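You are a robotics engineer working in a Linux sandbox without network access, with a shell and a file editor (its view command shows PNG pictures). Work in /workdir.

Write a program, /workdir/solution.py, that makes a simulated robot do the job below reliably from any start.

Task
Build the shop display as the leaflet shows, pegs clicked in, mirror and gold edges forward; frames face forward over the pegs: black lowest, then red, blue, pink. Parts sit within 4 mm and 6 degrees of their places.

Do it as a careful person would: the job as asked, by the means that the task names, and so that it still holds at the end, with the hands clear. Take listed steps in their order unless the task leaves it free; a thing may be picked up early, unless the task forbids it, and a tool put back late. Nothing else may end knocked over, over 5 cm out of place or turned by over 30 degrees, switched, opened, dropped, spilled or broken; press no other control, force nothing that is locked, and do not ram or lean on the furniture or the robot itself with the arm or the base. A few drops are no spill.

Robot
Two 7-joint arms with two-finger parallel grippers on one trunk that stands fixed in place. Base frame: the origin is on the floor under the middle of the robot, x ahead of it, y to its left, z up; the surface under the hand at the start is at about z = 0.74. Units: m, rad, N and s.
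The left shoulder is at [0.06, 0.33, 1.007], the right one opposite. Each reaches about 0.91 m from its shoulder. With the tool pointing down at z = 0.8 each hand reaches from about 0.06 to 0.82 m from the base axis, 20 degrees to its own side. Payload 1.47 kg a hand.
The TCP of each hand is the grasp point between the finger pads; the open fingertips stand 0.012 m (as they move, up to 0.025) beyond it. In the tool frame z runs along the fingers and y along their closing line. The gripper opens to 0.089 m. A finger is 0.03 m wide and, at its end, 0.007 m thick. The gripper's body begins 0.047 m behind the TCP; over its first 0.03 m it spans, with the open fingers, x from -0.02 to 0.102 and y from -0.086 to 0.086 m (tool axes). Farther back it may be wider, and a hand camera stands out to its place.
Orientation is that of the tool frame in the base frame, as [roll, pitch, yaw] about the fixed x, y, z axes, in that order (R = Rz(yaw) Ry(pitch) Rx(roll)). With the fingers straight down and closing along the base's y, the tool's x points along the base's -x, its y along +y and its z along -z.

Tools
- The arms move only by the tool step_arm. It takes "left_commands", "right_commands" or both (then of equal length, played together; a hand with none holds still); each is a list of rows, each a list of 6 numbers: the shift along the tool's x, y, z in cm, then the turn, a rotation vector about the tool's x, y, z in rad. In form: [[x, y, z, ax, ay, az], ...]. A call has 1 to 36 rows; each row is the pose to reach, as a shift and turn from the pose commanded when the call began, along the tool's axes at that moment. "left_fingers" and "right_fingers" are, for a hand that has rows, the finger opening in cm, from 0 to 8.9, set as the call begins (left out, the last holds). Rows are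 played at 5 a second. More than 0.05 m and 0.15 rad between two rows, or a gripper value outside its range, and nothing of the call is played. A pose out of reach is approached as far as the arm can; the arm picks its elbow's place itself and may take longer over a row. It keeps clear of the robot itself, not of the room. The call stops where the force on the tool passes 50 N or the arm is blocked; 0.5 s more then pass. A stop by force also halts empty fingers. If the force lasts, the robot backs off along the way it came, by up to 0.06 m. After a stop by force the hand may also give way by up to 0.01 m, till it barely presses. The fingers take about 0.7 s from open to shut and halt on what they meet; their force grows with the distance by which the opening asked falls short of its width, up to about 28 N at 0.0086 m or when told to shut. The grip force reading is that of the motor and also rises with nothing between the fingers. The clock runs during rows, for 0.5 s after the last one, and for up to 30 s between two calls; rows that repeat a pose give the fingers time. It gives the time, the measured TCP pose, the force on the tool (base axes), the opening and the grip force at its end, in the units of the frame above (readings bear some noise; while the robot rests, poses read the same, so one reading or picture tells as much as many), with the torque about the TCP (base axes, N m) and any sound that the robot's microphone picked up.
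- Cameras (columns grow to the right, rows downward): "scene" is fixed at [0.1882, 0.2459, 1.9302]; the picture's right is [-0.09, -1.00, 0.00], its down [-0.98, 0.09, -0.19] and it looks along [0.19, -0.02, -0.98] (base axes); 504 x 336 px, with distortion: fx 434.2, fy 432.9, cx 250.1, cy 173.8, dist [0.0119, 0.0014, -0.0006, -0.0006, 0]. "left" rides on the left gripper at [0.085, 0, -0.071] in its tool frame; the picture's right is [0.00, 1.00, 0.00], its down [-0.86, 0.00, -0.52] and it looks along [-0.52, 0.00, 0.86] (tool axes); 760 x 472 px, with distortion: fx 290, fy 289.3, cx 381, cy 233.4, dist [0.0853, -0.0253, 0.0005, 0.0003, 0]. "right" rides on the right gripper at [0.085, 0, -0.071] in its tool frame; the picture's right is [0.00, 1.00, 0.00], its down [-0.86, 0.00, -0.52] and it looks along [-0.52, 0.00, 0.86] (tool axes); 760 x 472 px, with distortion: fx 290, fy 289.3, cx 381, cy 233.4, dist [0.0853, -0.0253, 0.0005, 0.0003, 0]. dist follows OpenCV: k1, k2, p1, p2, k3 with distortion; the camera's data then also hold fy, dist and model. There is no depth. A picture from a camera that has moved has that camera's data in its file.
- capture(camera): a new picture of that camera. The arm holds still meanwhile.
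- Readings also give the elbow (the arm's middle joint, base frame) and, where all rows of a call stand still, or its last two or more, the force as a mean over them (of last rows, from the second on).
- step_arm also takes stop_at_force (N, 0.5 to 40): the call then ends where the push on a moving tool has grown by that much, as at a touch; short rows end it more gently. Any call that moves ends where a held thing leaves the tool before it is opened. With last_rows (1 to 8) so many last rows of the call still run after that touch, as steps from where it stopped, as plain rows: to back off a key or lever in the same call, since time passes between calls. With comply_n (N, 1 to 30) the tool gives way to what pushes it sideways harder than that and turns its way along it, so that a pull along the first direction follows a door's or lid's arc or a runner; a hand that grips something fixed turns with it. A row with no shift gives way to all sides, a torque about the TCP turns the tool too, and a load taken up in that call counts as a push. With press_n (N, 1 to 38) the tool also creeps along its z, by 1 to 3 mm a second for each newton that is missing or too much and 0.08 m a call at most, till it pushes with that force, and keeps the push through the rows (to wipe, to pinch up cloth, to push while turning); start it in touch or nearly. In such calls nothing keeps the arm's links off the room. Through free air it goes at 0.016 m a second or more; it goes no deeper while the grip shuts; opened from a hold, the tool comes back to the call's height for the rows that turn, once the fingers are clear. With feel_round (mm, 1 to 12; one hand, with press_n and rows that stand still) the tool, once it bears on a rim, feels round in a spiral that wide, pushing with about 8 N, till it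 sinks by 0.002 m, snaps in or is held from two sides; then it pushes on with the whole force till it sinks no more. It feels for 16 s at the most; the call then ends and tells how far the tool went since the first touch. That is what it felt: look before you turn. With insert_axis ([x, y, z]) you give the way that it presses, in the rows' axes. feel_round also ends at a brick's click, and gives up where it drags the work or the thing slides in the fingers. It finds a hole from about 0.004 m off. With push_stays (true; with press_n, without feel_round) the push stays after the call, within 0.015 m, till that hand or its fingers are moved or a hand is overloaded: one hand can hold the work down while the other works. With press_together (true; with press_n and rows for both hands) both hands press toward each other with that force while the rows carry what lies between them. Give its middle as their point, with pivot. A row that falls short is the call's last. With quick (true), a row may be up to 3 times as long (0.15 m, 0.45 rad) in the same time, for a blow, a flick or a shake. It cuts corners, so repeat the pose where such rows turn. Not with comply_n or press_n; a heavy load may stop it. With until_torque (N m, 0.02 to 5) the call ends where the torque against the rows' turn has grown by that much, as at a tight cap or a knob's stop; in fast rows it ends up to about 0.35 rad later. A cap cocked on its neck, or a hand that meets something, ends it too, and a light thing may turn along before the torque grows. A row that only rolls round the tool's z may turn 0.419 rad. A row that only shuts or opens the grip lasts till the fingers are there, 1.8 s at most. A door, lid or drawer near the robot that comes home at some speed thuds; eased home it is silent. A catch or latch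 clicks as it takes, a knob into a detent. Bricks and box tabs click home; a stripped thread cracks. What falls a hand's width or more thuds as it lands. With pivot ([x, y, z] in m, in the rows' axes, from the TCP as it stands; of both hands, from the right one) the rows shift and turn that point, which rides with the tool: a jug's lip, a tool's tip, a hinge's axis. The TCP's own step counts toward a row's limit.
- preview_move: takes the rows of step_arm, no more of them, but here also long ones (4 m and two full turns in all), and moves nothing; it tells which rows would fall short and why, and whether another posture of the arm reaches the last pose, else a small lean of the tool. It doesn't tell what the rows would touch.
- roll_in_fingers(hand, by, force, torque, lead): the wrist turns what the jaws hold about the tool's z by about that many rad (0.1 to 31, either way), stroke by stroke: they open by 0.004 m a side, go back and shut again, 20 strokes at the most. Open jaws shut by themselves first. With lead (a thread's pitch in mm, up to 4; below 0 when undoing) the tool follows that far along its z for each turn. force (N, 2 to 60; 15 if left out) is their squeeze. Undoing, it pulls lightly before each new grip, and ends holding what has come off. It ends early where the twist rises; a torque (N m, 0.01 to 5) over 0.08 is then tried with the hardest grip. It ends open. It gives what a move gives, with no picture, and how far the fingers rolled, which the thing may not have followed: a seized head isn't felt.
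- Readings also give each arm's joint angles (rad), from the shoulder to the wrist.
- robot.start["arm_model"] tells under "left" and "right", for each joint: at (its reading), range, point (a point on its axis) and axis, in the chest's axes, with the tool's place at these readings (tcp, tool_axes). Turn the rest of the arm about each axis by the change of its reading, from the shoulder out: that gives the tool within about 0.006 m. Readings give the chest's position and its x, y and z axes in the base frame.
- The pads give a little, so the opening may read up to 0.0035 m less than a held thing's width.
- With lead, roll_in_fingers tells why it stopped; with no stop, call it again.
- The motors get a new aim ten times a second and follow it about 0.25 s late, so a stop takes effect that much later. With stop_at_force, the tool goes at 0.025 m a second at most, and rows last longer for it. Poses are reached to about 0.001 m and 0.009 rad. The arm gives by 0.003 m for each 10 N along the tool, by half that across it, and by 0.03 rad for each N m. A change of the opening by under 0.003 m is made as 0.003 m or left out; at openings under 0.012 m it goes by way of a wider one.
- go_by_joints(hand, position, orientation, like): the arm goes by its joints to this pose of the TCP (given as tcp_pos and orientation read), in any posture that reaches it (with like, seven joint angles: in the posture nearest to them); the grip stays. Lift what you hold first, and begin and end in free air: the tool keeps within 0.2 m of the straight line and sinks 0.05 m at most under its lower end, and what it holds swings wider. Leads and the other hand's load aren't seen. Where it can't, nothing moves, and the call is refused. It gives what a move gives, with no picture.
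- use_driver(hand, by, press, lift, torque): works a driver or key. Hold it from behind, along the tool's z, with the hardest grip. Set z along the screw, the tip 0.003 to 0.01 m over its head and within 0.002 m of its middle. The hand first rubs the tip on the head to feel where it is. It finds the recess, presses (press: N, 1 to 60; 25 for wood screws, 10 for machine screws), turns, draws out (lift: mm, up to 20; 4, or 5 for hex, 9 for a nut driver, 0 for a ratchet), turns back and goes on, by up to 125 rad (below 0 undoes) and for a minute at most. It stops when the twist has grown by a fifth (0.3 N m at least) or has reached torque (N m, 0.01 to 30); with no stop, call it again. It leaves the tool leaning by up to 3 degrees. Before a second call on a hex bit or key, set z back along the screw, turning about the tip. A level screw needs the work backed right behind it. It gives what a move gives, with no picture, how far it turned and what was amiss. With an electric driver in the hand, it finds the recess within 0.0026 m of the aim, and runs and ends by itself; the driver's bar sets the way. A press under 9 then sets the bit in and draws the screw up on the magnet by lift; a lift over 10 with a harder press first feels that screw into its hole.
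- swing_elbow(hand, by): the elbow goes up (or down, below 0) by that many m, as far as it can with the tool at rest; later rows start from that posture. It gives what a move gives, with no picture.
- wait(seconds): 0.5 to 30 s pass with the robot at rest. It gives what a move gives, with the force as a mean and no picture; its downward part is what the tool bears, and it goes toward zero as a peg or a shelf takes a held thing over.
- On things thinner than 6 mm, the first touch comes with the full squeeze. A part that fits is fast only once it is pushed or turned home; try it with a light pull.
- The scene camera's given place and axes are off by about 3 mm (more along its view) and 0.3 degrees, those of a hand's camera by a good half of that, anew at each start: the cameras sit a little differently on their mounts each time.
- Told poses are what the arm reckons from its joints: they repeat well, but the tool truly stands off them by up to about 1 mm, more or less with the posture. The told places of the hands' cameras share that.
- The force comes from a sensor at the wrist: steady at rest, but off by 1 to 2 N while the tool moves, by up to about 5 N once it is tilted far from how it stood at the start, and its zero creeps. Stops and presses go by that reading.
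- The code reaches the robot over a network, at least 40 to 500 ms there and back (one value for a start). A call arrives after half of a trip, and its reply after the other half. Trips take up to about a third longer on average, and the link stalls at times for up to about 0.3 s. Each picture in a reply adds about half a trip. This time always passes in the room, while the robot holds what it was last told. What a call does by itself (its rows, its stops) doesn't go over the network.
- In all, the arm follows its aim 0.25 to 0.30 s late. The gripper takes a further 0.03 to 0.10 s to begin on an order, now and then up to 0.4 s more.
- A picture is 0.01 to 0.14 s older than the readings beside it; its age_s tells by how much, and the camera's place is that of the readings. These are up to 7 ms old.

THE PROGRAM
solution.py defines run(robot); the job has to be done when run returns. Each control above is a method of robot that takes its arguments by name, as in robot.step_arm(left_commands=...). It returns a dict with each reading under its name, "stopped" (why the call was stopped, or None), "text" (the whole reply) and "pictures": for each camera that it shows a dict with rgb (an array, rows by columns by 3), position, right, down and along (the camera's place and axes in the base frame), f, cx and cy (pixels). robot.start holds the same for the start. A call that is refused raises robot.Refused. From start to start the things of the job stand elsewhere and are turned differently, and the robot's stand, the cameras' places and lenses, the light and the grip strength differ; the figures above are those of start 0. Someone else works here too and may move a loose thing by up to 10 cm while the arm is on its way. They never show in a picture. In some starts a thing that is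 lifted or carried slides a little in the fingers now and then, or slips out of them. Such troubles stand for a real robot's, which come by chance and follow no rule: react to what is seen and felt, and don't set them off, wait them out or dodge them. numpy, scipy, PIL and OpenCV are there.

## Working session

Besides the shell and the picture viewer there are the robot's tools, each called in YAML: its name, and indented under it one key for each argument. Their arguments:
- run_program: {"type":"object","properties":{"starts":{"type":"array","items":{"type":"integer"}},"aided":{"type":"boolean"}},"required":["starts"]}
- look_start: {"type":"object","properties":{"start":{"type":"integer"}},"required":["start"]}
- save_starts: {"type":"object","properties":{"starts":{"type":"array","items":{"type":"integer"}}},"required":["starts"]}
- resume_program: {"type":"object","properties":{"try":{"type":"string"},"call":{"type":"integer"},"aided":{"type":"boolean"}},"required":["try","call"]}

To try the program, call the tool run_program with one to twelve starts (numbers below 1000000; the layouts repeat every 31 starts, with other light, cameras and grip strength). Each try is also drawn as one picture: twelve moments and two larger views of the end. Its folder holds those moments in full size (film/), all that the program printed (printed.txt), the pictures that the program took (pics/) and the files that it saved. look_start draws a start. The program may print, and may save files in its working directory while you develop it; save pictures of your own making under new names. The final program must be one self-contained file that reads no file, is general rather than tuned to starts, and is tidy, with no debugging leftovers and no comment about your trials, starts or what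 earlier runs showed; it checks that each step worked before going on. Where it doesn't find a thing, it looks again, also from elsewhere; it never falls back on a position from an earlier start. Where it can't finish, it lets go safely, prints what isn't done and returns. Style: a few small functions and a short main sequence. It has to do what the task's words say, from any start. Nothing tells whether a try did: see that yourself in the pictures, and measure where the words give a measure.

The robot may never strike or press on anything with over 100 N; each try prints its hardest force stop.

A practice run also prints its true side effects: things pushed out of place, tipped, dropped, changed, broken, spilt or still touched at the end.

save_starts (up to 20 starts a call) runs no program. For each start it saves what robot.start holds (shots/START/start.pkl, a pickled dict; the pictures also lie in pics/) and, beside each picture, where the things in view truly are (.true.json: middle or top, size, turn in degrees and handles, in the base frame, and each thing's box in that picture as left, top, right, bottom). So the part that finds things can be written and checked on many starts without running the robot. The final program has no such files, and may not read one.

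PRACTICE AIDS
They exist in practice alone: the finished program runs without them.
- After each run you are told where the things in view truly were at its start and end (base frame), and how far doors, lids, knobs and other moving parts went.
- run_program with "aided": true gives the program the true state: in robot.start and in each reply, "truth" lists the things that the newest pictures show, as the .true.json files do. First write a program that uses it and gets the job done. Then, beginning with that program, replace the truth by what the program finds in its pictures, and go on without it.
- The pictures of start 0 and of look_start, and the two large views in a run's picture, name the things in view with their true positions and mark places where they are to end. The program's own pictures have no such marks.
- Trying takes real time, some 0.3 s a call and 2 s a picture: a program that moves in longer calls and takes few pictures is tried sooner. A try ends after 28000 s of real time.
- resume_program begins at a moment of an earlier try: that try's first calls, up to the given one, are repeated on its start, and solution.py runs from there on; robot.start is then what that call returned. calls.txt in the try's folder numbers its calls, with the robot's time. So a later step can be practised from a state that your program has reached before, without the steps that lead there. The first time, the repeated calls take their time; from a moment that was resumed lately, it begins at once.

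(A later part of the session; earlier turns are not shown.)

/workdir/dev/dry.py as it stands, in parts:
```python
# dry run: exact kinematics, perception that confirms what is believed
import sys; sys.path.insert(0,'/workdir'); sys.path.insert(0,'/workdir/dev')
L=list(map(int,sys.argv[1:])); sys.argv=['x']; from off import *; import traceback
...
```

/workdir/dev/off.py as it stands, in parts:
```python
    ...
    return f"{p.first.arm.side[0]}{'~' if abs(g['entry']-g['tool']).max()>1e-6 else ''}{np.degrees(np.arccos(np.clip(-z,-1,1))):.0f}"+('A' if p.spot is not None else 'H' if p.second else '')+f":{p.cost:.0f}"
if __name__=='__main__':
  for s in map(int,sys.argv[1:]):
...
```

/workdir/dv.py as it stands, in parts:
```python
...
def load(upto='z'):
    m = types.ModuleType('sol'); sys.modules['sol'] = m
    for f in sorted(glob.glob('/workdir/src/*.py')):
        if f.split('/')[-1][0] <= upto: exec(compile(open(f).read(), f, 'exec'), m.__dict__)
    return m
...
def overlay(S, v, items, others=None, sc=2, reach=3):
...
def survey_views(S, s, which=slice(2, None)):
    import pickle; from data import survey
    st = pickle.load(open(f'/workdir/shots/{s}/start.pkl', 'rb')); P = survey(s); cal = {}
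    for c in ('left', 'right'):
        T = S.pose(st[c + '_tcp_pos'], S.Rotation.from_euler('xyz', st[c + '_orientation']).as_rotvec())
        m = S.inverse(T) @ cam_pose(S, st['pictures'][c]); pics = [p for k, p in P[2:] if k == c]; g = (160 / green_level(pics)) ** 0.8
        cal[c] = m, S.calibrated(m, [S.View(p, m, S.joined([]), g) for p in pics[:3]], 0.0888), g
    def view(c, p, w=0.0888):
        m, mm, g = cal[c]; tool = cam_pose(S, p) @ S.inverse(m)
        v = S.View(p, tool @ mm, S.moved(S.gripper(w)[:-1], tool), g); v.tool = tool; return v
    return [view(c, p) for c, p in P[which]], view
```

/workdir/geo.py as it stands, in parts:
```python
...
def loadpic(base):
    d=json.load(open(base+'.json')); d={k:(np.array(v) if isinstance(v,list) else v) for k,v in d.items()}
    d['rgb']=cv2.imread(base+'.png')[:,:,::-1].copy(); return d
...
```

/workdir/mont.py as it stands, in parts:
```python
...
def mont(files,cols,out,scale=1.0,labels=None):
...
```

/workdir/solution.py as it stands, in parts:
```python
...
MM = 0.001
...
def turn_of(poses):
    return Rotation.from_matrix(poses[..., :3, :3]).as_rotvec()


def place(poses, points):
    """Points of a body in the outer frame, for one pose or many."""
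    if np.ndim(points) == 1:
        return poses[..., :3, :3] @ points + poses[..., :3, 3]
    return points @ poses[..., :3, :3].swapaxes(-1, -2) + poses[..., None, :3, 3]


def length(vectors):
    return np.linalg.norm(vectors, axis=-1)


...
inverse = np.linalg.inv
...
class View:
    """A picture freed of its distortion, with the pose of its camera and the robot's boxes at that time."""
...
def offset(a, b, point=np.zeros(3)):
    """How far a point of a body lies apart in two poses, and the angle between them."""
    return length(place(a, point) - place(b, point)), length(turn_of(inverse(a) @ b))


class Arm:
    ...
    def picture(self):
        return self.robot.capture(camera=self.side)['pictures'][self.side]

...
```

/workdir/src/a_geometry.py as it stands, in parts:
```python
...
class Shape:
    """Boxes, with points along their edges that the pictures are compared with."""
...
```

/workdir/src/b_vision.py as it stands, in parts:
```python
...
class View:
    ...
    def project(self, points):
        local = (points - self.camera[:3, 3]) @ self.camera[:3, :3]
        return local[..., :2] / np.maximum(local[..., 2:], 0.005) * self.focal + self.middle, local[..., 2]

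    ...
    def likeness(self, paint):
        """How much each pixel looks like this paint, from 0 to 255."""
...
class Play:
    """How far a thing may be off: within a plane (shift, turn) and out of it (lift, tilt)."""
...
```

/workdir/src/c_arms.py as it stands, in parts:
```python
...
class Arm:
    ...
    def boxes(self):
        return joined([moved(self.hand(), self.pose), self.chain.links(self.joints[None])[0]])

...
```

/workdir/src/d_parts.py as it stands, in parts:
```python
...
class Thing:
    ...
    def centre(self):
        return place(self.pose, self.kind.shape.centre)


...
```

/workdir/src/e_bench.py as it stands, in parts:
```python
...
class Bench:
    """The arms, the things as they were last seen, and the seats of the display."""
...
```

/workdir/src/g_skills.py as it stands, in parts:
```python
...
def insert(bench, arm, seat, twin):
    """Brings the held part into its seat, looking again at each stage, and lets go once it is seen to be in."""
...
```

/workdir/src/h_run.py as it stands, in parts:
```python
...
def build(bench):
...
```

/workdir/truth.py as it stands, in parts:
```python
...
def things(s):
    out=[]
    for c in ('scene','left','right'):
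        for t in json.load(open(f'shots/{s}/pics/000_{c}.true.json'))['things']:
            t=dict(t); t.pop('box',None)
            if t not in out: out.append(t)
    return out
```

```bash
cd /workdir && df -h . | tail -1; du -sh runs; ls runs/011_start4 runs/011_start4/pics | head -30; head -5 runs/011_start4/calls.txt | cut -c1-300; cat truth.py geo.py mont.py; python -c "
import pickle;d=pickle.load(open('shots/0/start.pkl','rb'));print(d.keys());print(d['text'][:1500])"; python -c "
from truth import things
for t in things(0): print(t)" | cut -c1-260
```

```text
/dev/vda        252G  2.5G   79G   4% /
984M	runs
runs/011_start4:
calls.txt
film
film.png
log.txt
pics
printed.txt
solution.py

runs/011_start4/pics:
000_left.json
000_left.png
000_right.json
000_right.png
000_scene.json
000_scene.png
002_left.json
002_left.png
003_right.json
003_right.png
006_left.json
006_left.png
007_right.json
007_right.png
009_left.json
009_left.png
010_right.json
010_right.png
013_left.json
013_left.png
1 2.0 s step_arm
2 2.2 s capture
3 2.8 s capture
4 6.0 s step_arm
5 6.4 s capture
import json,glob,numpy as np
def things(s):
    out=[]
    for c in ('scene','left','right'):
        for t in json.load(open(f'shots/{s}/pics/000_{c}.true.json'))['things']:
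            t=dict(t); t.pop('box',None)
            if t not in out: out.append(t)
    return out
import numpy as np, cv2, json, pickle
def loadpic(base):
    d=json.load(open(base+'.json')); d={k:(np.array(v) if isinstance(v,list) else v) for k,v in d.items()}
    d['rgb']=cv2.imread(base+'.png')[:,:,::-1].copy(); return d
def K(p): return np.array([[p['f'],0,p['cx']],[0,p['fy'],p['cy']],[0,0,1.]])
def Rc(p): return np.array([p['right'],p['down'],p['along']]).T
def rays(p,uv):
    n=cv2.undistortPoints(np.array(uv,float).reshape(-1,1,2),K(p),np.array(p['dist'],float)).reshape(-1,2)
    return np.c_[n,np.ones(len(n))]@Rc(p).T
def onz(p,uv,z):
    r=rays(p,uv); return p['position']+r*((z-p['position'][2])/r[:,2:3])
def proj(p,X):
    c=(np.array(X,float).reshape(-1,3)-p['position'])@Rc(p)
    return cv2.projectPoints(c,np.zeros(3),np.zeros(3),K(p),np.array(p['dist'],float))[0].reshape(-1,2)
def tri(pics,uvs):
    A=np.zeros((3,3));b=np.zeros(3)
    for p,uv in zip(pics,uvs):
        r=rays(p,[uv])[0]; r/=np.linalg.norm(r); M=np.eye(3)-np.outer(r,r); A+=M; b+=M@p['position']
    return np.linalg.solve(A,b)
import sys,cv2,numpy as np
def mont(files,cols,out,scale=1.0,labels=None):
    ims=[cv2.imread(f) if isinstance(f,str) else f for f in files]
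    if scale!=1: ims=[cv2.resize(i,None,fx=scale,fy=scale,interpolation=cv2.INTER_AREA if scale<1 else cv2.INTER_CUBIC) for i in ims]
    h=max(i.shape[0] for i in ims);w=max(i.shape[1] for i in ims)
    rows=(len(ims)+cols-1)//cols
    M=np.zeros((rows*h,cols*w,3),np.uint8)
    for k,i in enumerate(ims):
        i=i.copy()
        if labels: cv2.putText(i,str(labels[k]),(4,18),0,0.6,(0,255,255),2)
        M[k//cols*h:k//cols*h+i.shape[0],k%cols*w:k%cols*w+i.shape[1]]=i
    cv2.imwrite(out,M)
dict_keys(['stopped', 'text', 'clock', 'left_tcp_pos', 'left_orientation', 'left_force', 'left_moment', 'left_gripper_width', 'left_gripper_force', 'left_joint angles', 'left_elbow', 'right_tcp_pos', 'right_orientation', 'right_force', 'right_moment', 'right_gripper_width', 'right_gripper_force', 'right_joint angles', 'right_elbow', 'chest position', 'chest axes', 'pictures', 'arm_model'])
clock: 0.0
left_tcp_pos: [0.443, 0.2205, 1.0448]
left_orientation: [-3.141, 0.0, -3.142]
left_force: [0.0, 0.0, 0.0]
left_moment: [0.0, 0.0, 0.0]
left_gripper_width: 0.0889
left_gripper_force: 0.1
left_joint angles: [1.23, -0.417, -0.792, 2.089, -0.3, 1.363, -2.595]
left_elbow: [0.067, 0.423, 1.2899]
right_tcp_pos: [0.4476, -0.1155, 1.054]
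right_orientation: [-3.141, 0.0, 3.14]
right_force: [0.0, 0.0, 0.0]
right_moment: [0.0, 0.0, 0.0]
right_gripper_width: 0.0889
right_gripper_force: 0.1
right_joint angles: [0.637, -0.126, -0.122, 1.929, -0.016, 1.337, -2.621]
right_elbow: [0.0759, -0.3259, 1.3041]
chest position: [0.0001, 0.0, 1.0069]
chest axes: [[1.0, -0.0002, 0.0], [0.0002, 1.0, 0.0], [0.0, 0.0, 1.0]]
{'name': 'display plinth', 'centre': [0.513, 0.2, 0.75], 'size': [0.196, 0.256, 0.02], 'yaw': -90.0, 'tilt': 0, 'foot_top_z': [0.74, 0.76]}
{'name': 'stepped side panel', 'centre': [0.538, 0.402, 0.819], 'size': [0.222, 0.005, 0.15], 'yaw': -8.0, 'tilt': 0, 'foot_top_z': [0.744, 0.894]}
{'name': 'stepped side panel', 'centre': [0.531, 0.354, 0.819], 'size': [0.222, 0.005, 0.15], 'yaw': -8.0, 'tilt': 0, 'foot_top_z': [0.744, 0.894]}
{'name': 'display shelf', 'centre': [0.366, 0.632, 0.754], 'size': [0.18, 0.048, 0.005], 'yaw': -109.0, 'tilt': 0, 'foot_top_z': [0.752, 0.757]}
{'name': 'display frame', 'centre': [0.491, -0.175, 0.763], 'size': [0.137, 0.013, 0.047], 'yaw': 96.0, 'tilt': 0, 'foot_top_z': [0.74, 0.787]}
{'name': 'display shelf', 'centre': [0.439, 0.607, 0.754], 'size': [0.18, 0.048, 0.005], 'yaw': -109.0, 'tilt': 0, 'foot_top_z': [0.752, 0.757]}
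{'name': 'display frame', 'centre': [0.353, -0.188, 0.763], 'size': [0.137, 0.013, 0.047], 'yaw': -91.0, 'tilt': 0, 'foot_top_z': [0.74, 0.787]}
{'name': 'display shelf', 'centre': [0.513, 0.581, 0.754], 'size': [0.18, 0.048, 0.005], 'yaw': -109.0, 'tilt': 0, 'foot_top_z': [0.752, 0.757]}
{'name': 'display frame', 'centre': [0.54, -0.213, 0.763], 'size': [0.137, 0.013, 0.047], 'yaw': -92.0, 'tilt': 0, 'foot_top_z': [0.74, 0.787]}
{'name': 'display shelf', 'centre': [0.587, 0.555, 0.754], 'size': [0.18, 0.048, 0.005], 'yaw': -109.0, 'tilt': 0, 'foot_top_z': [0.752, 0.757]}
{'name': 'display frame', 'centre': [0.428, -0.124, 0.763], 'size': [0.137, 0.013, 0.047], 'yaw': -114.0, 'tilt': 0, 'foot_top_z': [0.74, 0.787]}
{'name': 'mirror panel', 'centre': [0.545, 0.046, 0.8], 'size': [0.18, 0.004, 0.112], 'yaw': 0.0, 'tilt': 0, 'foot_top_z': [0.744, 0.856]}
{'name': 'header sign', 'centre': [0.313, 0.024, 0.76], 'size': [0.15, 0.012, 0.04], 'yaw': -99.0, 'tilt': 0, 'foot_top_z': [0.74, 0.78]}
{'name': 'name plate', 'centre': [0.545, -0.026, 0.763], 'size': [0.1, 0.004, 0.034], 'yaw': 0.0, 'tilt': 0, 'foot_top_z': [0.746, 0.78]}
{'name': 'nose peg', 'centre': [0.312, -0.162, 0.746], 'size': [0.013, 0.013, 0.021], 'yaw': 81.0, 'tilt': 90, 'foot_top_z': [0.74, 0.753]}
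{'name': 'nose peg', 'centre': [0.344, 0.31, 0.746], 'size': [0.013, 0.013, 0.021], 'yaw': -173.0, 'tilt': 90, 'foot_top_z': [0.74, 0.753]}
```

```bash
cd /workdir && cat > dev/trace.py <<'E'


# ================================================================ DEV TRACE (not part of the final program)
import pickle, time, traceback
_T = dict(call=0, clock=0.0, depth=0, truth=[], vis=0, cpu=time.process_time())
_LOG, _EV = open('log.txt', 'w', buffering=1), open('events.pkl', 'wb')
def _f(v, k=1000, d=1): return '(' + ' '.join(f'{x * k:.{d}f}' for x in np.ravel(v)) + ')'
def _log(s): _LOG.write(f"{_T['clock']:6.0f} #{_T['call']:<4d}" + ' ' * _T['depth'] + s + '\n')
_NAMES = {'plinth': 'plinth', 'side panel': 'side panel', 'shelf': 'shelf', 'peg': 'peg', 'mirror': 'mirror panel', 'header': 'header', 'name plate': 'name plate'}
def _truth(thing):
    key = 'frame' if 'frame' in thing.kind.name else _NAMES.get(thing.kind.name)
    c = [t for t in _T['truth'] if key and key in t.get('name', '') and 'centre' in t]
    if not c or thing.pose is None: return ''
    mine = place(thing.pose, np.array([0, 2.5, 23.3]) * MM) if key == 'frame' else thing.centre()
    t = min(c, key=lambda t: length(mine - t['centre']))
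    return f" | est-true {_f(mine - t['centre'])} yaw {t.get('yaw')} tilt {t.get('tilt')}"
def _where(T):
    return f"{_f(T[:3, 3], d=0)} yaw {math.degrees(math.atan2(T[1, 0], T[0, 0])):.1f} tilt {math.degrees(math.acos(np.clip(T[2, 2], -1, 1))):.1f}"
def _show(a):
    if isinstance(a, Thing): return a.kind.name + '@' + ('?' if a.pose is None else _f(a.centre(), d=0))
    if isinstance(a, Seat): return f'seat {a.kind.name} {_f(a.at[:3, 3], d=0)}'
    if isinstance(a, Arm): return a.side
    if isinstance(a, Kind): return a.name
    if isinstance(a, Hold): return f"{a.arm.side} grasp at{_f(a.grasp['at'], d=0)} z{_f(a.grasp['entry'][:3, 2], 1, 2)} x{_f(a.grasp['entry'][:3, 0], 1, 2)} w{a.grasp['width'] * 1000:.0f}" + ' lean' * bool(np.abs(a.grasp['entry'] - a.grasp['tool']).max() > 1e-6)
    if isinstance(a, Plan): return f'plan {a.cost:.1f} ' + ' > '.join(_show(h) for h in (a.first, a.second) if h) + ('' if a.spot is None else ' spot ' + _where(a.spot))
    if isinstance(a, np.ndarray) and a.shape == (4, 4): return _where(a)
    if isinstance(a, (float, int, bool, np.bool_)): return f'{a:.3g}'
    return ''
def _state(bench): return [(t.kind.name, t.pose, t.lost, t.fallen, next((k for k, s in enumerate(bench.seats) if s.thing is t), None)) for t in bench.things]
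def _wrap(name, owner=None):
    f = getattr(owner, name) if owner else globals()[name]
    def g(*a, **k):
        _log(name + ' ' + ' '.join(filter(None, map(_show, a)))); _T['depth'] += 1; t0 = time.process_time()
        if name in ('bring', 'prepare', 'seek', 'inspect'):
            b = a[0]; pickle.dump(dict(kind='state', name=name, call=_T['call'], things=_state(b), outline=b.outline, arms=[(x.aim, x.joints, x.width, x.mount, x.gain) for x in b.arms]), _EV)
        try:
            r = f(*a, **k)
            extra = ''
            if name == 'track': extra = _where(a[1].pose) + _truth(a[1])
            if name == 'track_held': extra = _where(a[1].held.pose) + _truth(a[1].held)
            if name == 'sits_right': extra = _where(a[2].pose) + _truth(a[2])
            if name == 'survey':
                for t in a[0].things: _log(f'  {t.kind.name} {_where(t.pose)} {"LOST" * t.lost}')
            if name in ('best_plan', 'choose_site', 'plan_aside'): extra = f'cpu {time.process_time() - t0:.1f}'
            if _show(r) or extra: _log('= ' + _show(r) + ' ' + extra)
            return r
        except Trouble as e:
            if not getattr(e, 'told', 0): _log('TROUBLE ' + str(e)); e.told = 1
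            raise
        finally: _T['depth'] -= 1
    setattr(owner, name, g) if owner else globals().__setitem__(name, g)
for _n in _WRAP.split():
    if _n in globals(): _wrap(_n)
_wrap('travel', Bench); _wrap('feel_down', Arm)
_misfit = misfit
def misfit(thing, where):
    r = _misfit(thing, where); k = offset(thing.pose, where @ thing.kind.twins, thing.kind.shape.centre)[1].argmin(); d = inverse(where) @ thing.pose @ inverse(thing.kind.twins[k])
    _log(f'misfit {r:.2f} {_f(place(d, thing.kind.shape.centre) - thing.kind.shape.centre)} {_f(turn_of(d), 57.3)}'); return r
_vinit = View.__init__
def _view(self, picture, *a): _vinit(self, picture, *a); self.file = picture.get('file')
View.__init__ = _view
def _vision(name):
    f = globals()[name]
    def g(shape, views, others, *a, **k):
        _T['vis'] += 1; t0 = time.process_time()
        try: r = f(shape, views, others, *a, **k)
        finally: _T['vis'] -= 1
        if not _T['vis']:
            s = a[0] if name == 'fit' else a[0][0]
            _log(f'{name} share {r.share:.2f} of {r.expected}' + ('' if name == 'find' else f' moved {_f(place(r.pose, shape.centre) - place(s, shape.centre))} {_f(turn_of(r.pose @ inverse(s)), 57.3)}') + f' cpu {time.process_time() - t0:.1f}')
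            pickle.dump(dict(kind=name, call=_T['call'], boxes=shape.boxes, views=[(v.file, v.camera, v.robot_boxes, v.gain) for v in views], others=others,
                             args=[vars(x) if isinstance(x, Play) else None if callable(x) else x for x in a], result=vars(r), truth=_T['truth']), _EV); _EV.flush()
        return r
    globals()[name] = g
for _n in ('fit', 'refit', 'find'): _vision(_n)
class _Enough(BaseException): pass
class _Robot:
    def __init__(self, robot): self._r = robot
    def __getattr__(self, name):
        f = getattr(self._r, name)
        if name in ('start', 'Refused'): return f
        def g(**k):
            if _T['clock'] > _LIMIT: raise _Enough
            r = f(**k); _T['call'] += 1; _T['clock'] = r.get('clock', _T['clock'])
            if name == 'capture':
                r['pictures'][k['camera']]['file'] = f"{_T['call']:03d}_{k['camera']}"; _T['truth'] = r.get('truth') or []; _log('picture ' + k['camera'])
            else:
                s = 'left' if 'left_commands' in k else 'right'
                opt = ' '.join(f'{a.split("_")[-1] if "fing" in a else a}={np.round(b, 1)}' for a, b in k.items() if 'commands' not in a and a != 'insert_axis')
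                heard = ' '.join(l for l in r['text'].split('\n') if l.split(':')[0] not in r or l.startswith('stopped') and r['stopped'])
                _log(f"{name[:4]} {s[0]} n={len(k.get(s + '_commands', ()))} {opt} -> {_f(r[s + '_tcp_pos'])} F{_f(r[s + '_force'], 1)} w{r[s + '_gripper_width'] * 1000:.1f} {heard[:230]}")
            return r
        return g
_run = run
def run(robot):
    try: _run(_Robot(robot))
    except _Enough: print('time limit')
    except Exception: _log(traceback.format_exc()); print(traceback.format_exc()[-400:])
    print(f"clock {_T['clock']:.0f} calls {_T['call']} cpu {time.process_time() - _T['cpu']:.0f}")
E
cat > dev/build.sh <<'E'
#!/bin/bash
# build.sh [limit]  -> dev build ; build.sh final -> final build
cd /workdir
if [ "$1" = final ]; then cat src/*.py > solution.py; else
{ cat src/*.py; echo; echo "_LIMIT = ${1:-2500}"; echo "_WRAP = '$(cat dev/wrap.txt)'"; cat dev/trace.py; } > solution.py; fi
python -m py_compile solution.py && wc -l solution.py
E
chmod +x dev/build.sh
echo "overview survey track track_held seek look_at best_plan choose_site close_on let_go take_hold take_over hand_over put_down seat_pose insert click_in sits_right confirm draw_display empty_hands set_aside unblock make_room prepare bring inspect" > dev/wrap.txt
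dev/build.sh 130
```

```text
1776 solution.py
```

run_program:
  starts: [0,6,7,26]
  aided: true

```text
start 0: the program ran to its end; ended at 52 s after 20 calls; force stops 0; side effects: none; picture: runs/014_start0/film.png
truly, at the start (base frame, m): display plinth middle [0.513, 0.2, 0.75], turned -90.0 degrees; stepped side panel middle [0.538, 0.402, 0.819], turned -8.0 degrees; stepped side panel middle [0.531, 0.354, 0.819], turned -8.0 degrees; display shelf middle [0.366, 0.632, 0.754], turned -109.0 degrees; display frame middle [0.491, -0.175, 0.763], turned 96.0 degrees; display shelf middle [0.439, 0.607, 0.754], turned -109.0 degrees; display frame middle [0.353, -0.188, 0.763], turned -91.0 degrees; display shelf middle [0.513, 0.581, 0.754], turned -109.0 degrees; display frame middle [0.54, -0.213, 0.763], turned -92.0 degrees; display shelf middle [0.587, 0.555, 0.754], turned -109.0 degrees; display frame middle [0.428, -0.124, 0.763], turned -114.0 degrees; mirror panel middle [0.545, 0.046, 0.8], turned 0.0 degrees; header sign middle [0.313, 0.024, 0.76], turned -99.0 degrees; name plate middle [0.545, -0.026, 0.763], turned 0.0 degrees; nose peg middle [0.312, -0.162, 0.746], turned 81.0 degrees; nose peg middle [0.344, 0.31, 0.746], turned -173.0 degrees
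truly, at the end (base frame, m): display plinth middle [0.513, 0.2, 0.75], turned -90.0 degrees; stepped side panel middle [0.538, 0.402, 0.819], turned -8.0 degrees; stepped side panel middle [0.531, 0.354, 0.819], turned -8.0 degrees; display shelf middle [0.366, 0.632, 0.754], turned -109.0 degrees; display frame middle [0.491, -0.175, 0.763], turned 96.0 degrees; display shelf middle [0.439, 0.607, 0.754], turned -109.0 degrees; display frame middle [0.353, -0.188, 0.763], turned -91.0 degrees; display shelf middle [0.513, 0.581, 0.754], turned -109.0 degrees; display frame middle [0.54, -0.213, 0.763], turned -92.0 degrees; display shelf middle [0.587, 0.555, 0.754], turned -109.0 degrees; display frame middle [0.428, -0.124, 0.763], turned -114.0 degrees; mirror panel middle [0.545, 0.046, 0.8], turned 0.0 degrees; header sign middle [0.313, 0.024, 0.76], turned -99.0 degrees; name plate middle [0.545, -0.026, 0.763], turned 0.0 degrees; nose peg middle [0.312, -0.162, 0.746], turned 81.0 degrees; nose peg middle [0.344, 0.31, 0.746], turned -173.0 degrees
^^^^^^^^^^^^^
  File "solution.py", line 1659, in build
    survey(bench, overview(bench))
    ~~~~~~^^^^^^^^^^^^^^^^^^^^^^^^
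  File "solution.py", line 1720, in g
    for t in a[0].things: _log(f'  {t.kind.name} {_where(t.pose)} {"LOST" * t.lost}')
                                                                   ~~~~~~~^~~~~~~~
TypeError: can't multiply sequence by non-int of type 'numpy.bool'

clock 52 calls 20 cpu 7

start 6: the program ran to its end; ended at 53 s after 20 calls; force stops 0; side effects: none; picture: runs/014_start6/film.png
truly, at the start (base frame, m): display plinth middle [0.413, 0.2, 0.75], turned -90.0 degrees; stepped side panel middle [0.441, 0.393, 0.819], turned -9.0 degrees; stepped side panel middle [0.433, 0.346, 0.819], turned -9.0 degrees; display shelf middle [0.325, 0.578, 0.754], turned -99.0 degrees; display frame middle [0.427, -0.15, 0.763], turned 81.0 degrees; display shelf middle [0.402, 0.565, 0.754], turned -99.0 degrees; display frame middle [0.215, -0.109, 0.763], turned -96.0 degrees; display shelf middle [0.479, 0.553, 0.754], turned -99.0 degrees; display frame middle [0.517, -0.16, 0.763], turned -81.0 degrees; display shelf middle [0.556, 0.54, 0.754], turned -99.0 degrees; display frame middle [0.278, -0.149, 0.763], turned -109.0 degrees; mirror panel middle [0.469, 0.053, 0.8], turned -4.0 degrees; header sign middle [0.466, 0.017, 0.766], turned -4.0 degrees; name plate middle [0.464, -0.019, 0.763], turned -4.0 degrees; nose peg middle [0.342, -0.249, 0.746], turned 117.0 degrees; nose peg middle [0.24, 0.274, 0.746], turned 63.0 degrees
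truly, at the end (base frame, m): display plinth middle [0.413, 0.2, 0.75], turned -90.0 degrees; stepped side panel middle [0.441, 0.393, 0.819], turned -9.0 degrees; stepped side panel middle [0.433, 0.346, 0.819], turned -9.0 degrees; display shelf middle [0.325, 0.578, 0.754], turned -99.0 degrees; display frame middle [0.427, -0.15, 0.763], turned 81.0 degrees; display shelf middle [0.402, 0.565, 0.754], turned -99.0 degrees; display frame middle [0.215, -0.109, 0.763], turned -96.0 degrees; display shelf middle [0.479, 0.553, 0.754], turned -99.0 degrees; display frame middle [0.517, -0.16, 0.763], turned -81.0 degrees; display shelf middle [0.556, 0.54, 0.754], turned -99.0 degrees; mirror panel middle [0.469, 0.053, 0.8], turned -4.0 degrees; header sign middle [0.466, 0.017, 0.766], turned -4.0 degrees; name plate middle [0.464, -0.019, 0.763], turned -4.0 degrees; nose peg middle [0.24, 0.274, 0.746], turned 63.0 degrees; nose peg middle [0.694, 0.048, 0.746], turned 74.0 degrees; nose peg middle [0.253, 0.127, 0.746], turned -129.0 degrees
^^^^^^^^^^^^^
  File "solution.py", line 1659, in build
    survey(bench, overview(bench))
    ~~~~~~^^^^^^^^^^^^^^^^^^^^^^^^
  File "solution.py", line 1720, in g
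    for t in a[0].things: _log(f'  {t.kind.name} {_where(t.pose)} {"LOST" * t.lost}')
                                                                   ~~~~~~~^~~~~~~~
TypeError: can't multiply sequence by non-int of type 'numpy.bool'

clock 53 calls 20 cpu 7

start 7: the program ran to its end; ended at 52 s after 20 calls; force stops 0; side effects: none; picture: runs/014_start7/film.png
truly, at the start (base frame, m): display plinth middle [0.726, 0.08, 0.75], turned 84.0 degrees; stepped side panel middle [0.717, 0.316, 0.819], turned 2.0 degrees; stepped side panel middle [0.719, 0.268, 0.819], turned 2.0 degrees; display shelf middle [0.499, 0.464, 0.754], turned -88.0 degrees; display frame middle [0.653, -0.264, 0.763], turned -77.0 degrees; display shelf middle [0.577, 0.466, 0.754], turned -88.0 degrees; display frame middle [0.51, -0.242, 0.763], turned -100.0 degrees; display shelf middle [0.655, 0.468, 0.754], turned -88.0 degrees; display frame middle [0.76, -0.3, 0.763], turned -84.0 degrees; display shelf middle [0.733, 0.47, 0.754], turned -88.0 degrees; display frame middle [0.58, -0.255, 0.763], turned -108.0 degrees; mirror panel middle [0.655, -0.063, 0.8], turned 1.0 degrees; header sign middle [0.713, -0.25, 0.76], turned 88.0 degrees; name plate middle [0.657, -0.135, 0.763], turned 1.0 degrees; nose peg middle [0.526, 0.035, 0.746], turned 162.0 degrees; nose peg middle [0.906, -0.145, 0.746], turned 83.0 degrees
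truly, at the end (base frame, m): display plinth middle [0.726, 0.08, 0.75], turned 84.0 degrees; stepped side panel middle [0.717, 0.316, 0.819], turned 2.0 degrees; stepped side panel middle [0.719, 0.268, 0.819], turned 2.0 degrees; display shelf middle [0.499, 0.464, 0.754], turned -88.0 degrees; display frame middle [0.653, -0.264, 0.763], turned -77.0 degrees; display shelf middle [0.577, 0.466, 0.754], turned -88.0 degrees; display frame middle [0.51, -0.242, 0.763], turned -100.0 degrees; display shelf middle [0.655, 0.468, 0.754], turned -88.0 degrees; display frame middle [0.76, -0.3, 0.763], turned -84.0 degrees; display shelf middle [0.733, 0.47, 0.754], turned -88.0 degrees; display frame middle [0.58, -0.255, 0.763], turned -108.0 degrees; mirror panel middle [0.655, -0.063, 0.8], turned 1.0 degrees; header sign middle [0.713, -0.25, 0.76], turned 88.0 degrees; name plate middle [0.657, -0.135, 0.763], turned 1.0 degrees; nose peg middle [0.526, 0.035, 0.746], turned 162.0 degrees; nose peg middle [0.906, -0.145, 0.746], turned 83.0 degrees
^^^^^^^^^^^^^
  File "solution.py", line 1659, in build
    survey(bench, overview(bench))
    ~~~~~~^^^^^^^^^^^^^^^^^^^^^^^^
  File "solution.py", line 1720, in g
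    for t in a[0].things: _log(f'  {t.kind.name} {_where(t.pose)} {"LOST" * t.lost}')
                                                                   ~~~~~~~^~~~~~~~
TypeError: can't multiply sequence by non-int of type 'numpy.bool'

clock 52 calls 20 cpu 7

start 26: the program ran to its end; ended at 65 s after 21 calls; force stops 0; side effects: none; picture: runs/014_start26/film.png
truly, at the start (base frame, m): display plinth middle [0.563, 0.25, 0.75], turned -90.0 degrees; stepped side panel middle [0.654, 0.441, 0.819], turned 2.0 degrees; stepped side panel middle [0.656, 0.393, 0.819], turned 2.0 degrees; display shelf middle [0.497, 0.623, 0.754], turned -90.0 degrees; display frame middle [0.874, 0.136, 0.763], turned 93.0 degrees; display shelf middle [0.575, 0.623, 0.754], turned -90.0 degrees; display frame middle [0.386, -0.115, 0.763], turned -78.0 degrees; display shelf middle [0.653, 0.622, 0.754], turned -90.0 degrees; display frame middle [0.663, -0.128, 0.763], turned -68.0 degrees; display shelf middle [0.731, 0.622, 0.754], turned -90.0 degrees; display frame middle [0.463, -0.118, 0.763], turned -86.0 degrees; mirror panel middle [0.595, 0.102, 0.8], turned -3.0 degrees; header sign middle [0.405, 0.237, 0.76], turned -96.0 degrees; name plate middle [0.591, 0.03, 0.763], turned -3.0 degrees; nose peg middle [0.595, -0.039, 0.746], turned 12.0 degrees; nose peg middle [0.354, 0.152, 0.746], turned 6.0 degrees
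truly, at the end (base frame, m): display plinth middle [0.563, 0.25, 0.75], turned -90.0 degrees; stepped side panel middle [0.654, 0.441, 0.819], turned 2.0 degrees; stepped side panel middle [0.656, 0.393, 0.819], turned 2.0 degrees; display shelf middle [0.497, 0.623, 0.754], turned -90.0 degrees; display frame middle [0.874, 0.136, 0.763], turned 93.0 degrees; display shelf middle [0.575, 0.623, 0.754], turned -90.0 degrees; display frame middle [0.386, -0.115, 0.763], turned -78.0 degrees; display shelf middle [0.653, 0.622, 0.754], turned -90.0 degrees; display frame middle [0.663, -0.128, 0.763], turned -68.0 degrees; display shelf middle [0.731, 0.622, 0.754], turned -90.0 degrees; display frame middle [0.463, -0.118, 0.763], turned -86.0 degrees; mirror panel middle [0.595, 0.102, 0.8], turned -3.0 degrees; header sign middle [0.405, 0.237, 0.76], turned -96.0 degrees; name plate middle [0.591, 0.03, 0.763], turned -3.0 degrees; nose peg middle [0.595, -0.039, 0.746], turned 12.0 degrees; nose peg middle [0.354, 0.152, 0.746], turned 6.0 degrees
^^^^^^^^^^^^^
  File "solution.py", line 1659, in build
    survey(bench, overview(bench))
    ~~~~~~^^^^^^^^^^^^^^^^^^^^^^^^
  File "solution.py", line 1720, in g
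    for t in a[0].things: _log(f'  {t.kind.name} {_where(t.pose)} {"LOST" * t.lost}')
                                                                   ~~~~~~~^~~~~~~~
TypeError: can't multiply sequence by non-int of type 'numpy.bool'

clock 65 calls 21 cpu 7
```

```bash
cd /workdir; sed -i 's/{"LOST" \* t.lost}/{"LOST" * bool(t.lost)}/' dev/trace.py; cat runs/014_start26/log.txt | cut -c1-220; python -c "
from mont import mont; import glob
mont(sorted(glob.glob('runs/014_start26/pics/*.png'))[3:],4,'view/a.png',0.6)"; ls runs/014_start26/pics | tr '\n' ' '
```

```text
     0 #0   overview 
     0 #0    travel left (380 220 1110) yaw 180.0 tilt 159.9 0.089
     0 #0     travel right (330 -600 1100) yaw 180.0 tilt 180.0
     8 #1      step r n=36  -> (442.5 -465.7 1115.6) F(0.1 0.4 -0.6) w88.8 
    12 #2      step r n=18  -> (329.7 -600.2 1099.5) F(0.0 0.2 -0.1) w88.8 
    12 #2      = 0 
    20 #3     step l n=36  -> (413.3 279.3 1107.6) F(0.3 0.2 0.1) w88.8 
    25 #4     step l n=20  -> (380.1 219.9 1109.5) F(-0.2 0.3 -0.4) w88.8 
    26 #5     step l n=2 fingers=8.9 -> (380.2 220.0 1109.5) F(-0.2 0.3 -0.6) w88.8 
    26 #6    picture left
    26 #6    travel left (560 220 1110) yaw 180.0 tilt 180.0 0.089
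    26 #6     TROUBLE the left hand found no way
    26 #6    travel left (560 550 1110) yaw 180.0 tilt 180.0 0.089
    35 #7     step l n=36  -> (535.5 432.5 1100.0) F(-0.3 0.2 0.0) w88.8 
    39 #8     step l n=19  -> (560.2 549.9 1109.8) F(-0.2 -0.1 -0.4) w88.8 
    40 #9     step l n=2 fingers=8.9 -> (560.1 550.2 1109.9) F(-0.4 -0.1 -0.3) w88.8 
    40 #10   picture left
    40 #10   travel left (380 550 1110) yaw 180.0 tilt 159.9 0.089
    43 #11    step l n=8  -> (379.5 550.3 1109.7) F(-0.1 0.6 -0.1) w88.8 
    44 #12    step l n=2 fingers=8.9 -> (380.0 550.0 1109.9) F(-0.2 0.4 -0.1) w88.8 
    44 #13   picture left
    44 #13   fit share 0.72 of 225 moved (0.1 -1.4 0.5) (0.0 0.0 0.0) cpu 0.0
    44 #13   fit share 0.72 of 225 moved (0.0 -0.0 0.0) (0.0 -0.0 -0.0) cpu 0.0
    44 #13   travel right (380 -30 1110) yaw 180.0 tilt 159.9 0.089
    44 #13    travel left (330 600 1100) yaw 180.0 tilt 180.0
    47 #14     step l n=7  -> (329.7 599.7 1100.0) F(-0.1 -0.1 -0.1) w88.8 
    47 #14     = 0 
    55 #15    step r n=36  -> (465.2 -215.1 1104.7) F(-0.1 -0.1 0.9) w88.8 
    60 #16    step r n=18  -> (379.8 -30.2 1109.9) F(0.0 -0.5 0.9) w88.8 
    61 #17    step r n=2 fingers=8.9 -> (379.8 -30.2 1110.0) F(-0.1 -0.2 1.0) w88.8 
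    61 #18   picture right
    61 #18   travel right (560 -30 1110) yaw 180.0 tilt 180.0 0.089
    64 #19    step r n=9  -> (560.0 -30.0 1110.3) F(0.0 0.1 0.2) w88.8 
    65 #20    step r n=2 fingers=8.9 -> (559.9 -30.0 1110.3) F(0.0 0.2 0.1) w88.8 
    65 #21   picture right
    65 #21   travel right (560 -330 1110) yaw 180.0 tilt 180.0 0.089
    65 #21    TROUBLE the right hand found no way
    65 #21   travel right (380 -330 1110) yaw 180.0 tilt 159.9 0.089
    65 #21    TROUBLE the right hand found no way
    65 #21   fit share 0.88 of 116 moved (0.4 -0.1 -2.2) (-0.2 0.0 0.1) cpu 0.0
    65 #21   fit share 0.88 of 116 moved (0.0 0.0 0.0) (-0.0 0.0 -0.0) cpu 0.0
    65 #21  survey 
    65 #21   find share 0.80 of 545 cpu 0.4
    65 #21   find share 0.75 of 527 cpu 0.4
    65 #21   find share 0.77 of 1044 cpu 0.4
    65 #21   find share 0.33 of 82 cpu 0.3
    65 #21   find share 0.34 of 119 cpu 0.4
    65 #21   find share 0.35 of 48 cpu 0.3
    65 #21   find share 0.51 of 253 cpu 0.3
    65 #21   find share 0.76 of 165 cpu 0.3
    65 #21   find share 0.23 of 821 cpu 0.4
    65 #21   find share 0.55 of 571 cpu 0.4
    65 #21   find share 0.76 of 712 cpu 0.4
    65 #21   find share 0.62 of 985 cpu 0.5
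    65 #21   find share 0.59 of 750 cpu 0.3
    65 #21   find share 0.54 of 706 cpu 0.3
    65 #21   find share 0.45 of 705 cpu 0.4
    65 #21   find share 0.43 of 708 cpu 0.3
    65 #21  Traceback (most recent call last):
  File "solution.py", line 1773, in run
    try: _run(_Robot(robot))
         ~~~~^^^^^^^^^^^^^^^
  File "solution.py", line 1670, in run
    attempt(build, bench)
    ~~~~~~~^^^^^^^^^^^^^^
  File "solution.py", line 1549, in attempt
    step(bench, *arguments)
    ~~~~^^^^^^^^^^^^^^^^^^^
  File "solution.py", line 1659, in build
    survey(bench, overview(bench))
    ~~~~~~^^^^^^^^^^^^^^^^^^^^^^^^
  File "solution.py", line 1720, in g
    for t in a[0].things: _log(f'  {t.kind.name} {_where(t.pose)} {"LOST" * t.lost}')
                                                                   ~~~~~~~^~~~~~~~
TypeError: can't multiply sequence by non-int of type 'numpy.bool'

000_left.json 000_left.png 000_right.json 000_right.png 000_scene.json 000_scene.png 009_left.json 009_left.png 015_left.json 015_left.png 018_left.json 018_left.png 026_right.json 026_right.png 029_right.json 029_right.png 
```

View /workdir/view/a.png

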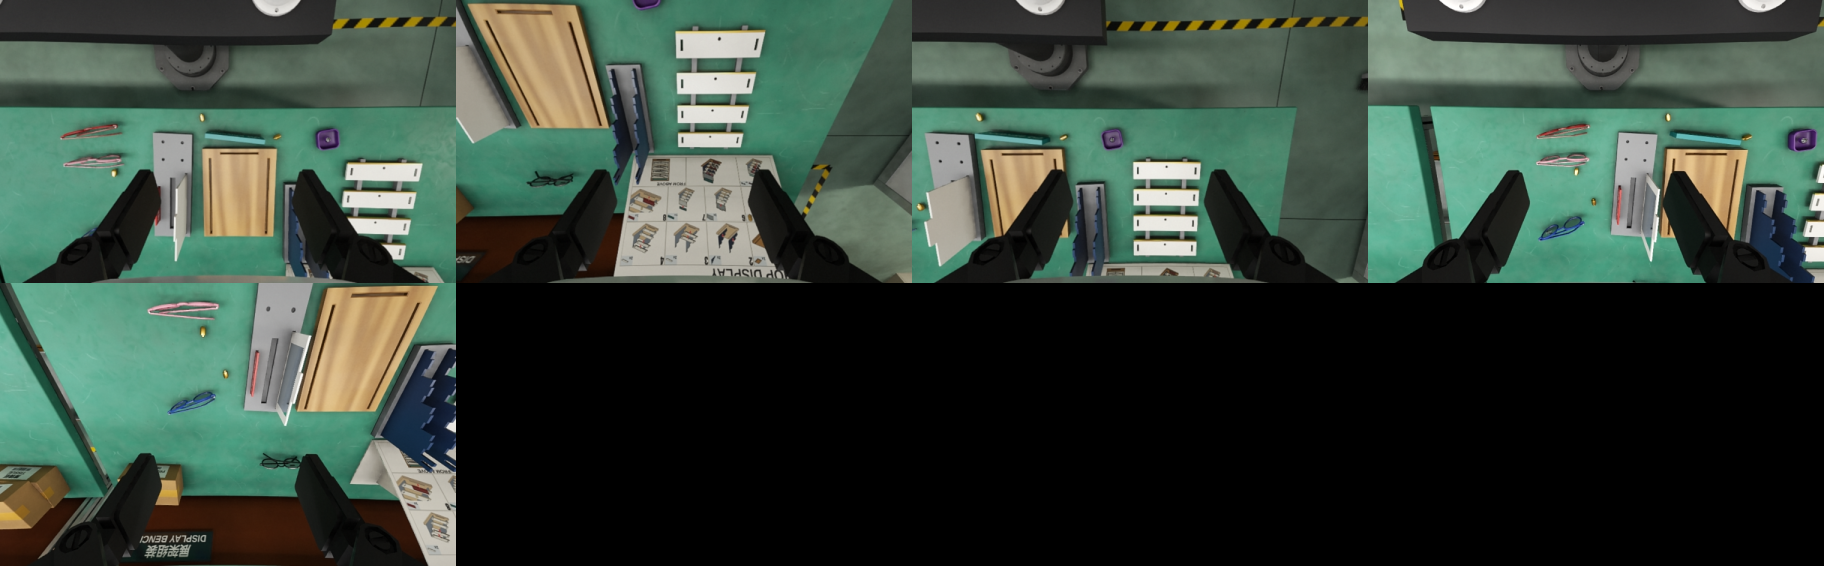

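```bash
cd /workdir && cat > dev/rp.py <<'E'
# replay helpers for traced runs
import sys; sys.path.insert(0,'/workdir'); sys.path.insert(0,'/workdir/dev')
from dv import *; from geo import loadpic; from mont import mont; import pickle,re,time
S=load('h'); np.set_printoptions(precision=2,suppress=True,linewidth=170)
class Run:
    def __init__(r,name):
        r.dir='/workdir/runs/'+(name if 'start' in name else name.replace('_','_start')); r.ev=[]; f=open(r.dir+'/events.pkl','rb')
        while True:
            try: r.ev.append(pickle.load(f))
            except Exception: break
        mine=[f'{int(m[1]):03d}_{m[2]}' for m in (re.match(r'\s*\d+ #(\d+)\s+picture (\w+)',l) for l in open(r.dir+'/log.txt')) if m]
        files=sorted((p[:-4] for p in glob.glob(r.dir+'/pics/*.png') if not p.split('/')[-1].startswith('000')),key=lambda p:int(p.split('/')[-1].split('_')[0]))
        r.files=dict(zip(mine,files)); r.cache={}
    def view(r,v):
        key=(v[0],v[1].tobytes())
        if key not in r.cache: r.cache[key]=S.View(loadpic(r.files[v[0]]),*v[1:])
        return r.cache[key]
    def at(r,call,kind=None): return [e for e in r.ev if e['call']==call and e['kind']!='state' and kind in (None,e['kind'])]
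    def args(r,e): return shape(e['boxes']),[r.view(v) for v in e['views']],e['others'],*[S.Play(**a) if isinstance(a,dict) else a for a in e['args']]
    def pic(r,call): return [f for k,f in r.files.items() if int(k.split('_')[0])==call][0]+'.png'
    def bench(r,call,name=None):
        e=[e for e in r.ev if e['kind']=='state' and e['call']<=call and name in (None,e['name'])][-1]; s=int(r.dir.split('start')[1])%31
        class R: start=pickle.load(open(f'/workdir/shots/{s}/start.pkl','rb'))
        B=S.Bench(R); B.outline=e['outline']; kinds={**S.KINDS,**{k.name:k for g in S.STOCK for k,_ in g}}
        for n,p,l,f,k in e['things']:
            B.things.append(S.Thing(kinds[n],p,l,f))
            if k is not None: B.seats[k].thing=B.things[-1]
        for a,(aim,q,w,m,g) in zip(B.arms,e['arms']): a.aim=a.pose=aim; a.joints=q; a.width=w; a.mount=m; a.gain=g
        return B
_shapes={}
def shape(boxes):
    for sh in [k.shape for k in S.KINDS.values()]:
        if sh.boxes.shape==boxes.shape and (sh.boxes['paint']==boxes['paint']).all() and np.abs(sh.boxes['pose']-boxes['pose']).max()<0.002: return sh
    if boxes.tobytes() not in _shapes: _shapes[boxes.tobytes()]=S.Shape(boxes)
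    return _shapes[boxes.tobytes()]
def ov(v,items,others=None,sc=2,crop=True,pad=40):
    im=overlay(S,v,items,others,sc)[::-1,::-1]
    if crop:
        px,d=v.project(np.concatenate([S.place(T,sh.corners) for sh,T in items])); px=px[d>0.02]
        if len(px):
            a=np.clip(px.min(0)-pad,0,[700,420]).astype(int)*sc; b=np.maximum(np.clip(px.max(0)+pad,0,[760,472]).astype(int)*sc,a+50); im=im[a[1]:b[1],a[0]:b[0]]
    return im.copy()
def show(r,calls,kinds=('refit','fit','find'),W=620,cols=3,out='view/a.png',pad=30):
    ims,labels=[],[]
    for c in calls:
        c,idx=(c if isinstance(c,tuple) else (c,None))
        for k,e in enumerate(r.at(c)):
            if e['kind'] in kinds and (idx is None or k==idx):
                sh,vs,others,*_=r.args(e)
                for v in vs[:3]:
                    im=ov(v,[(sh,e['result']['pose'])],others,3,True,pad); s=min(W/im.shape[1],W*0.65/im.shape[0])
                    ims.append(cv2.resize(im,None,fx=s,fy=s,interpolation=cv2.INTER_AREA if s<1 else cv2.INTER_CUBIC)); labels.append(f"{c}.{k} {e['result']['matched']/(e['result']['expected']+4):.2f}")
    mont(ims,min(cols,len(ims)),out,labels=labels)
if __name__=='__main__':
    show(Run(sys.argv[1]),[tuple(map(int,a.split('.'))) if '.' in a else int(a) for a in sys.argv[2:]])
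E
grep -h "find share" runs/014_start{0,6,7}/log.txt | awk '{printf "%s/%s ", $5,$7; if (NR%16==0) print ""}'
cat > /tmp/t.py <<'E'
import sys; sys.path.insert(0,'/workdir/dev'); from rp import *
r=Run('014_26'); E=r.at(21,'find')
vs=r.args(E[0])[1]
mont([ov(v,[(shape(e['boxes']),e['result']['pose']) for e in E[3:6]],None,1,False) for v in vs]+[cv2.cvtColor(vs[1].likeness('white'),cv2.COLOR_GRAY2BGR)],3,'view/a.png',0.8)
for e in E[:7]: print(e['result']['pose'][:3,3],np.degrees(S.turn_of(e['result']['pose'])))
E
python /tmp/t.py
```

```text
0.83/482 0.76/395 0.75/1168 0.73/66 0.79/1075 0.49/50 0.48/231 0.81/141 0.58/899 0.55/585 0.65/868 0.62/841 0.60/765 0.39/1055 0.50/702 0.49/509 
0.70/424 0.69/367 0.62/967 0.69/78 0.68/999 0.31/77 0.50/212 0.78/70 0.78/69 0.17/973 0.58/592 0.60/975 0.53/623 0.56/1116 0.56/749 0.46/733 
0.49/422 0.82/447 0.82/334 0.71/756 0.27/108 0.76/689 0.14/105 0.50/313 0.82/111 0.19/858 0.47/928 0.51/535 0.50/791 0.53/1048 0.48/894 0.64/517 
0.44/493 [0.56 0.25 0.74] [  0.32   0.05 -90.01]
[0.6  0.1  0.74] [ 0.35 -0.2  -3.18]
[0.66 0.42 0.74] [  0.02   0.02 -88.13]
[0.67 0.53 0.75] [-0.83  0.11 -0.22]
[0.65 0.62 0.74] [ 0.2  -0.14 89.81]
[0.56 0.65 0.74] [ -0.05  -0.03 179.54]
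[0.41 0.48 0.74] [  -0.01   -0.36 -172.38]
```

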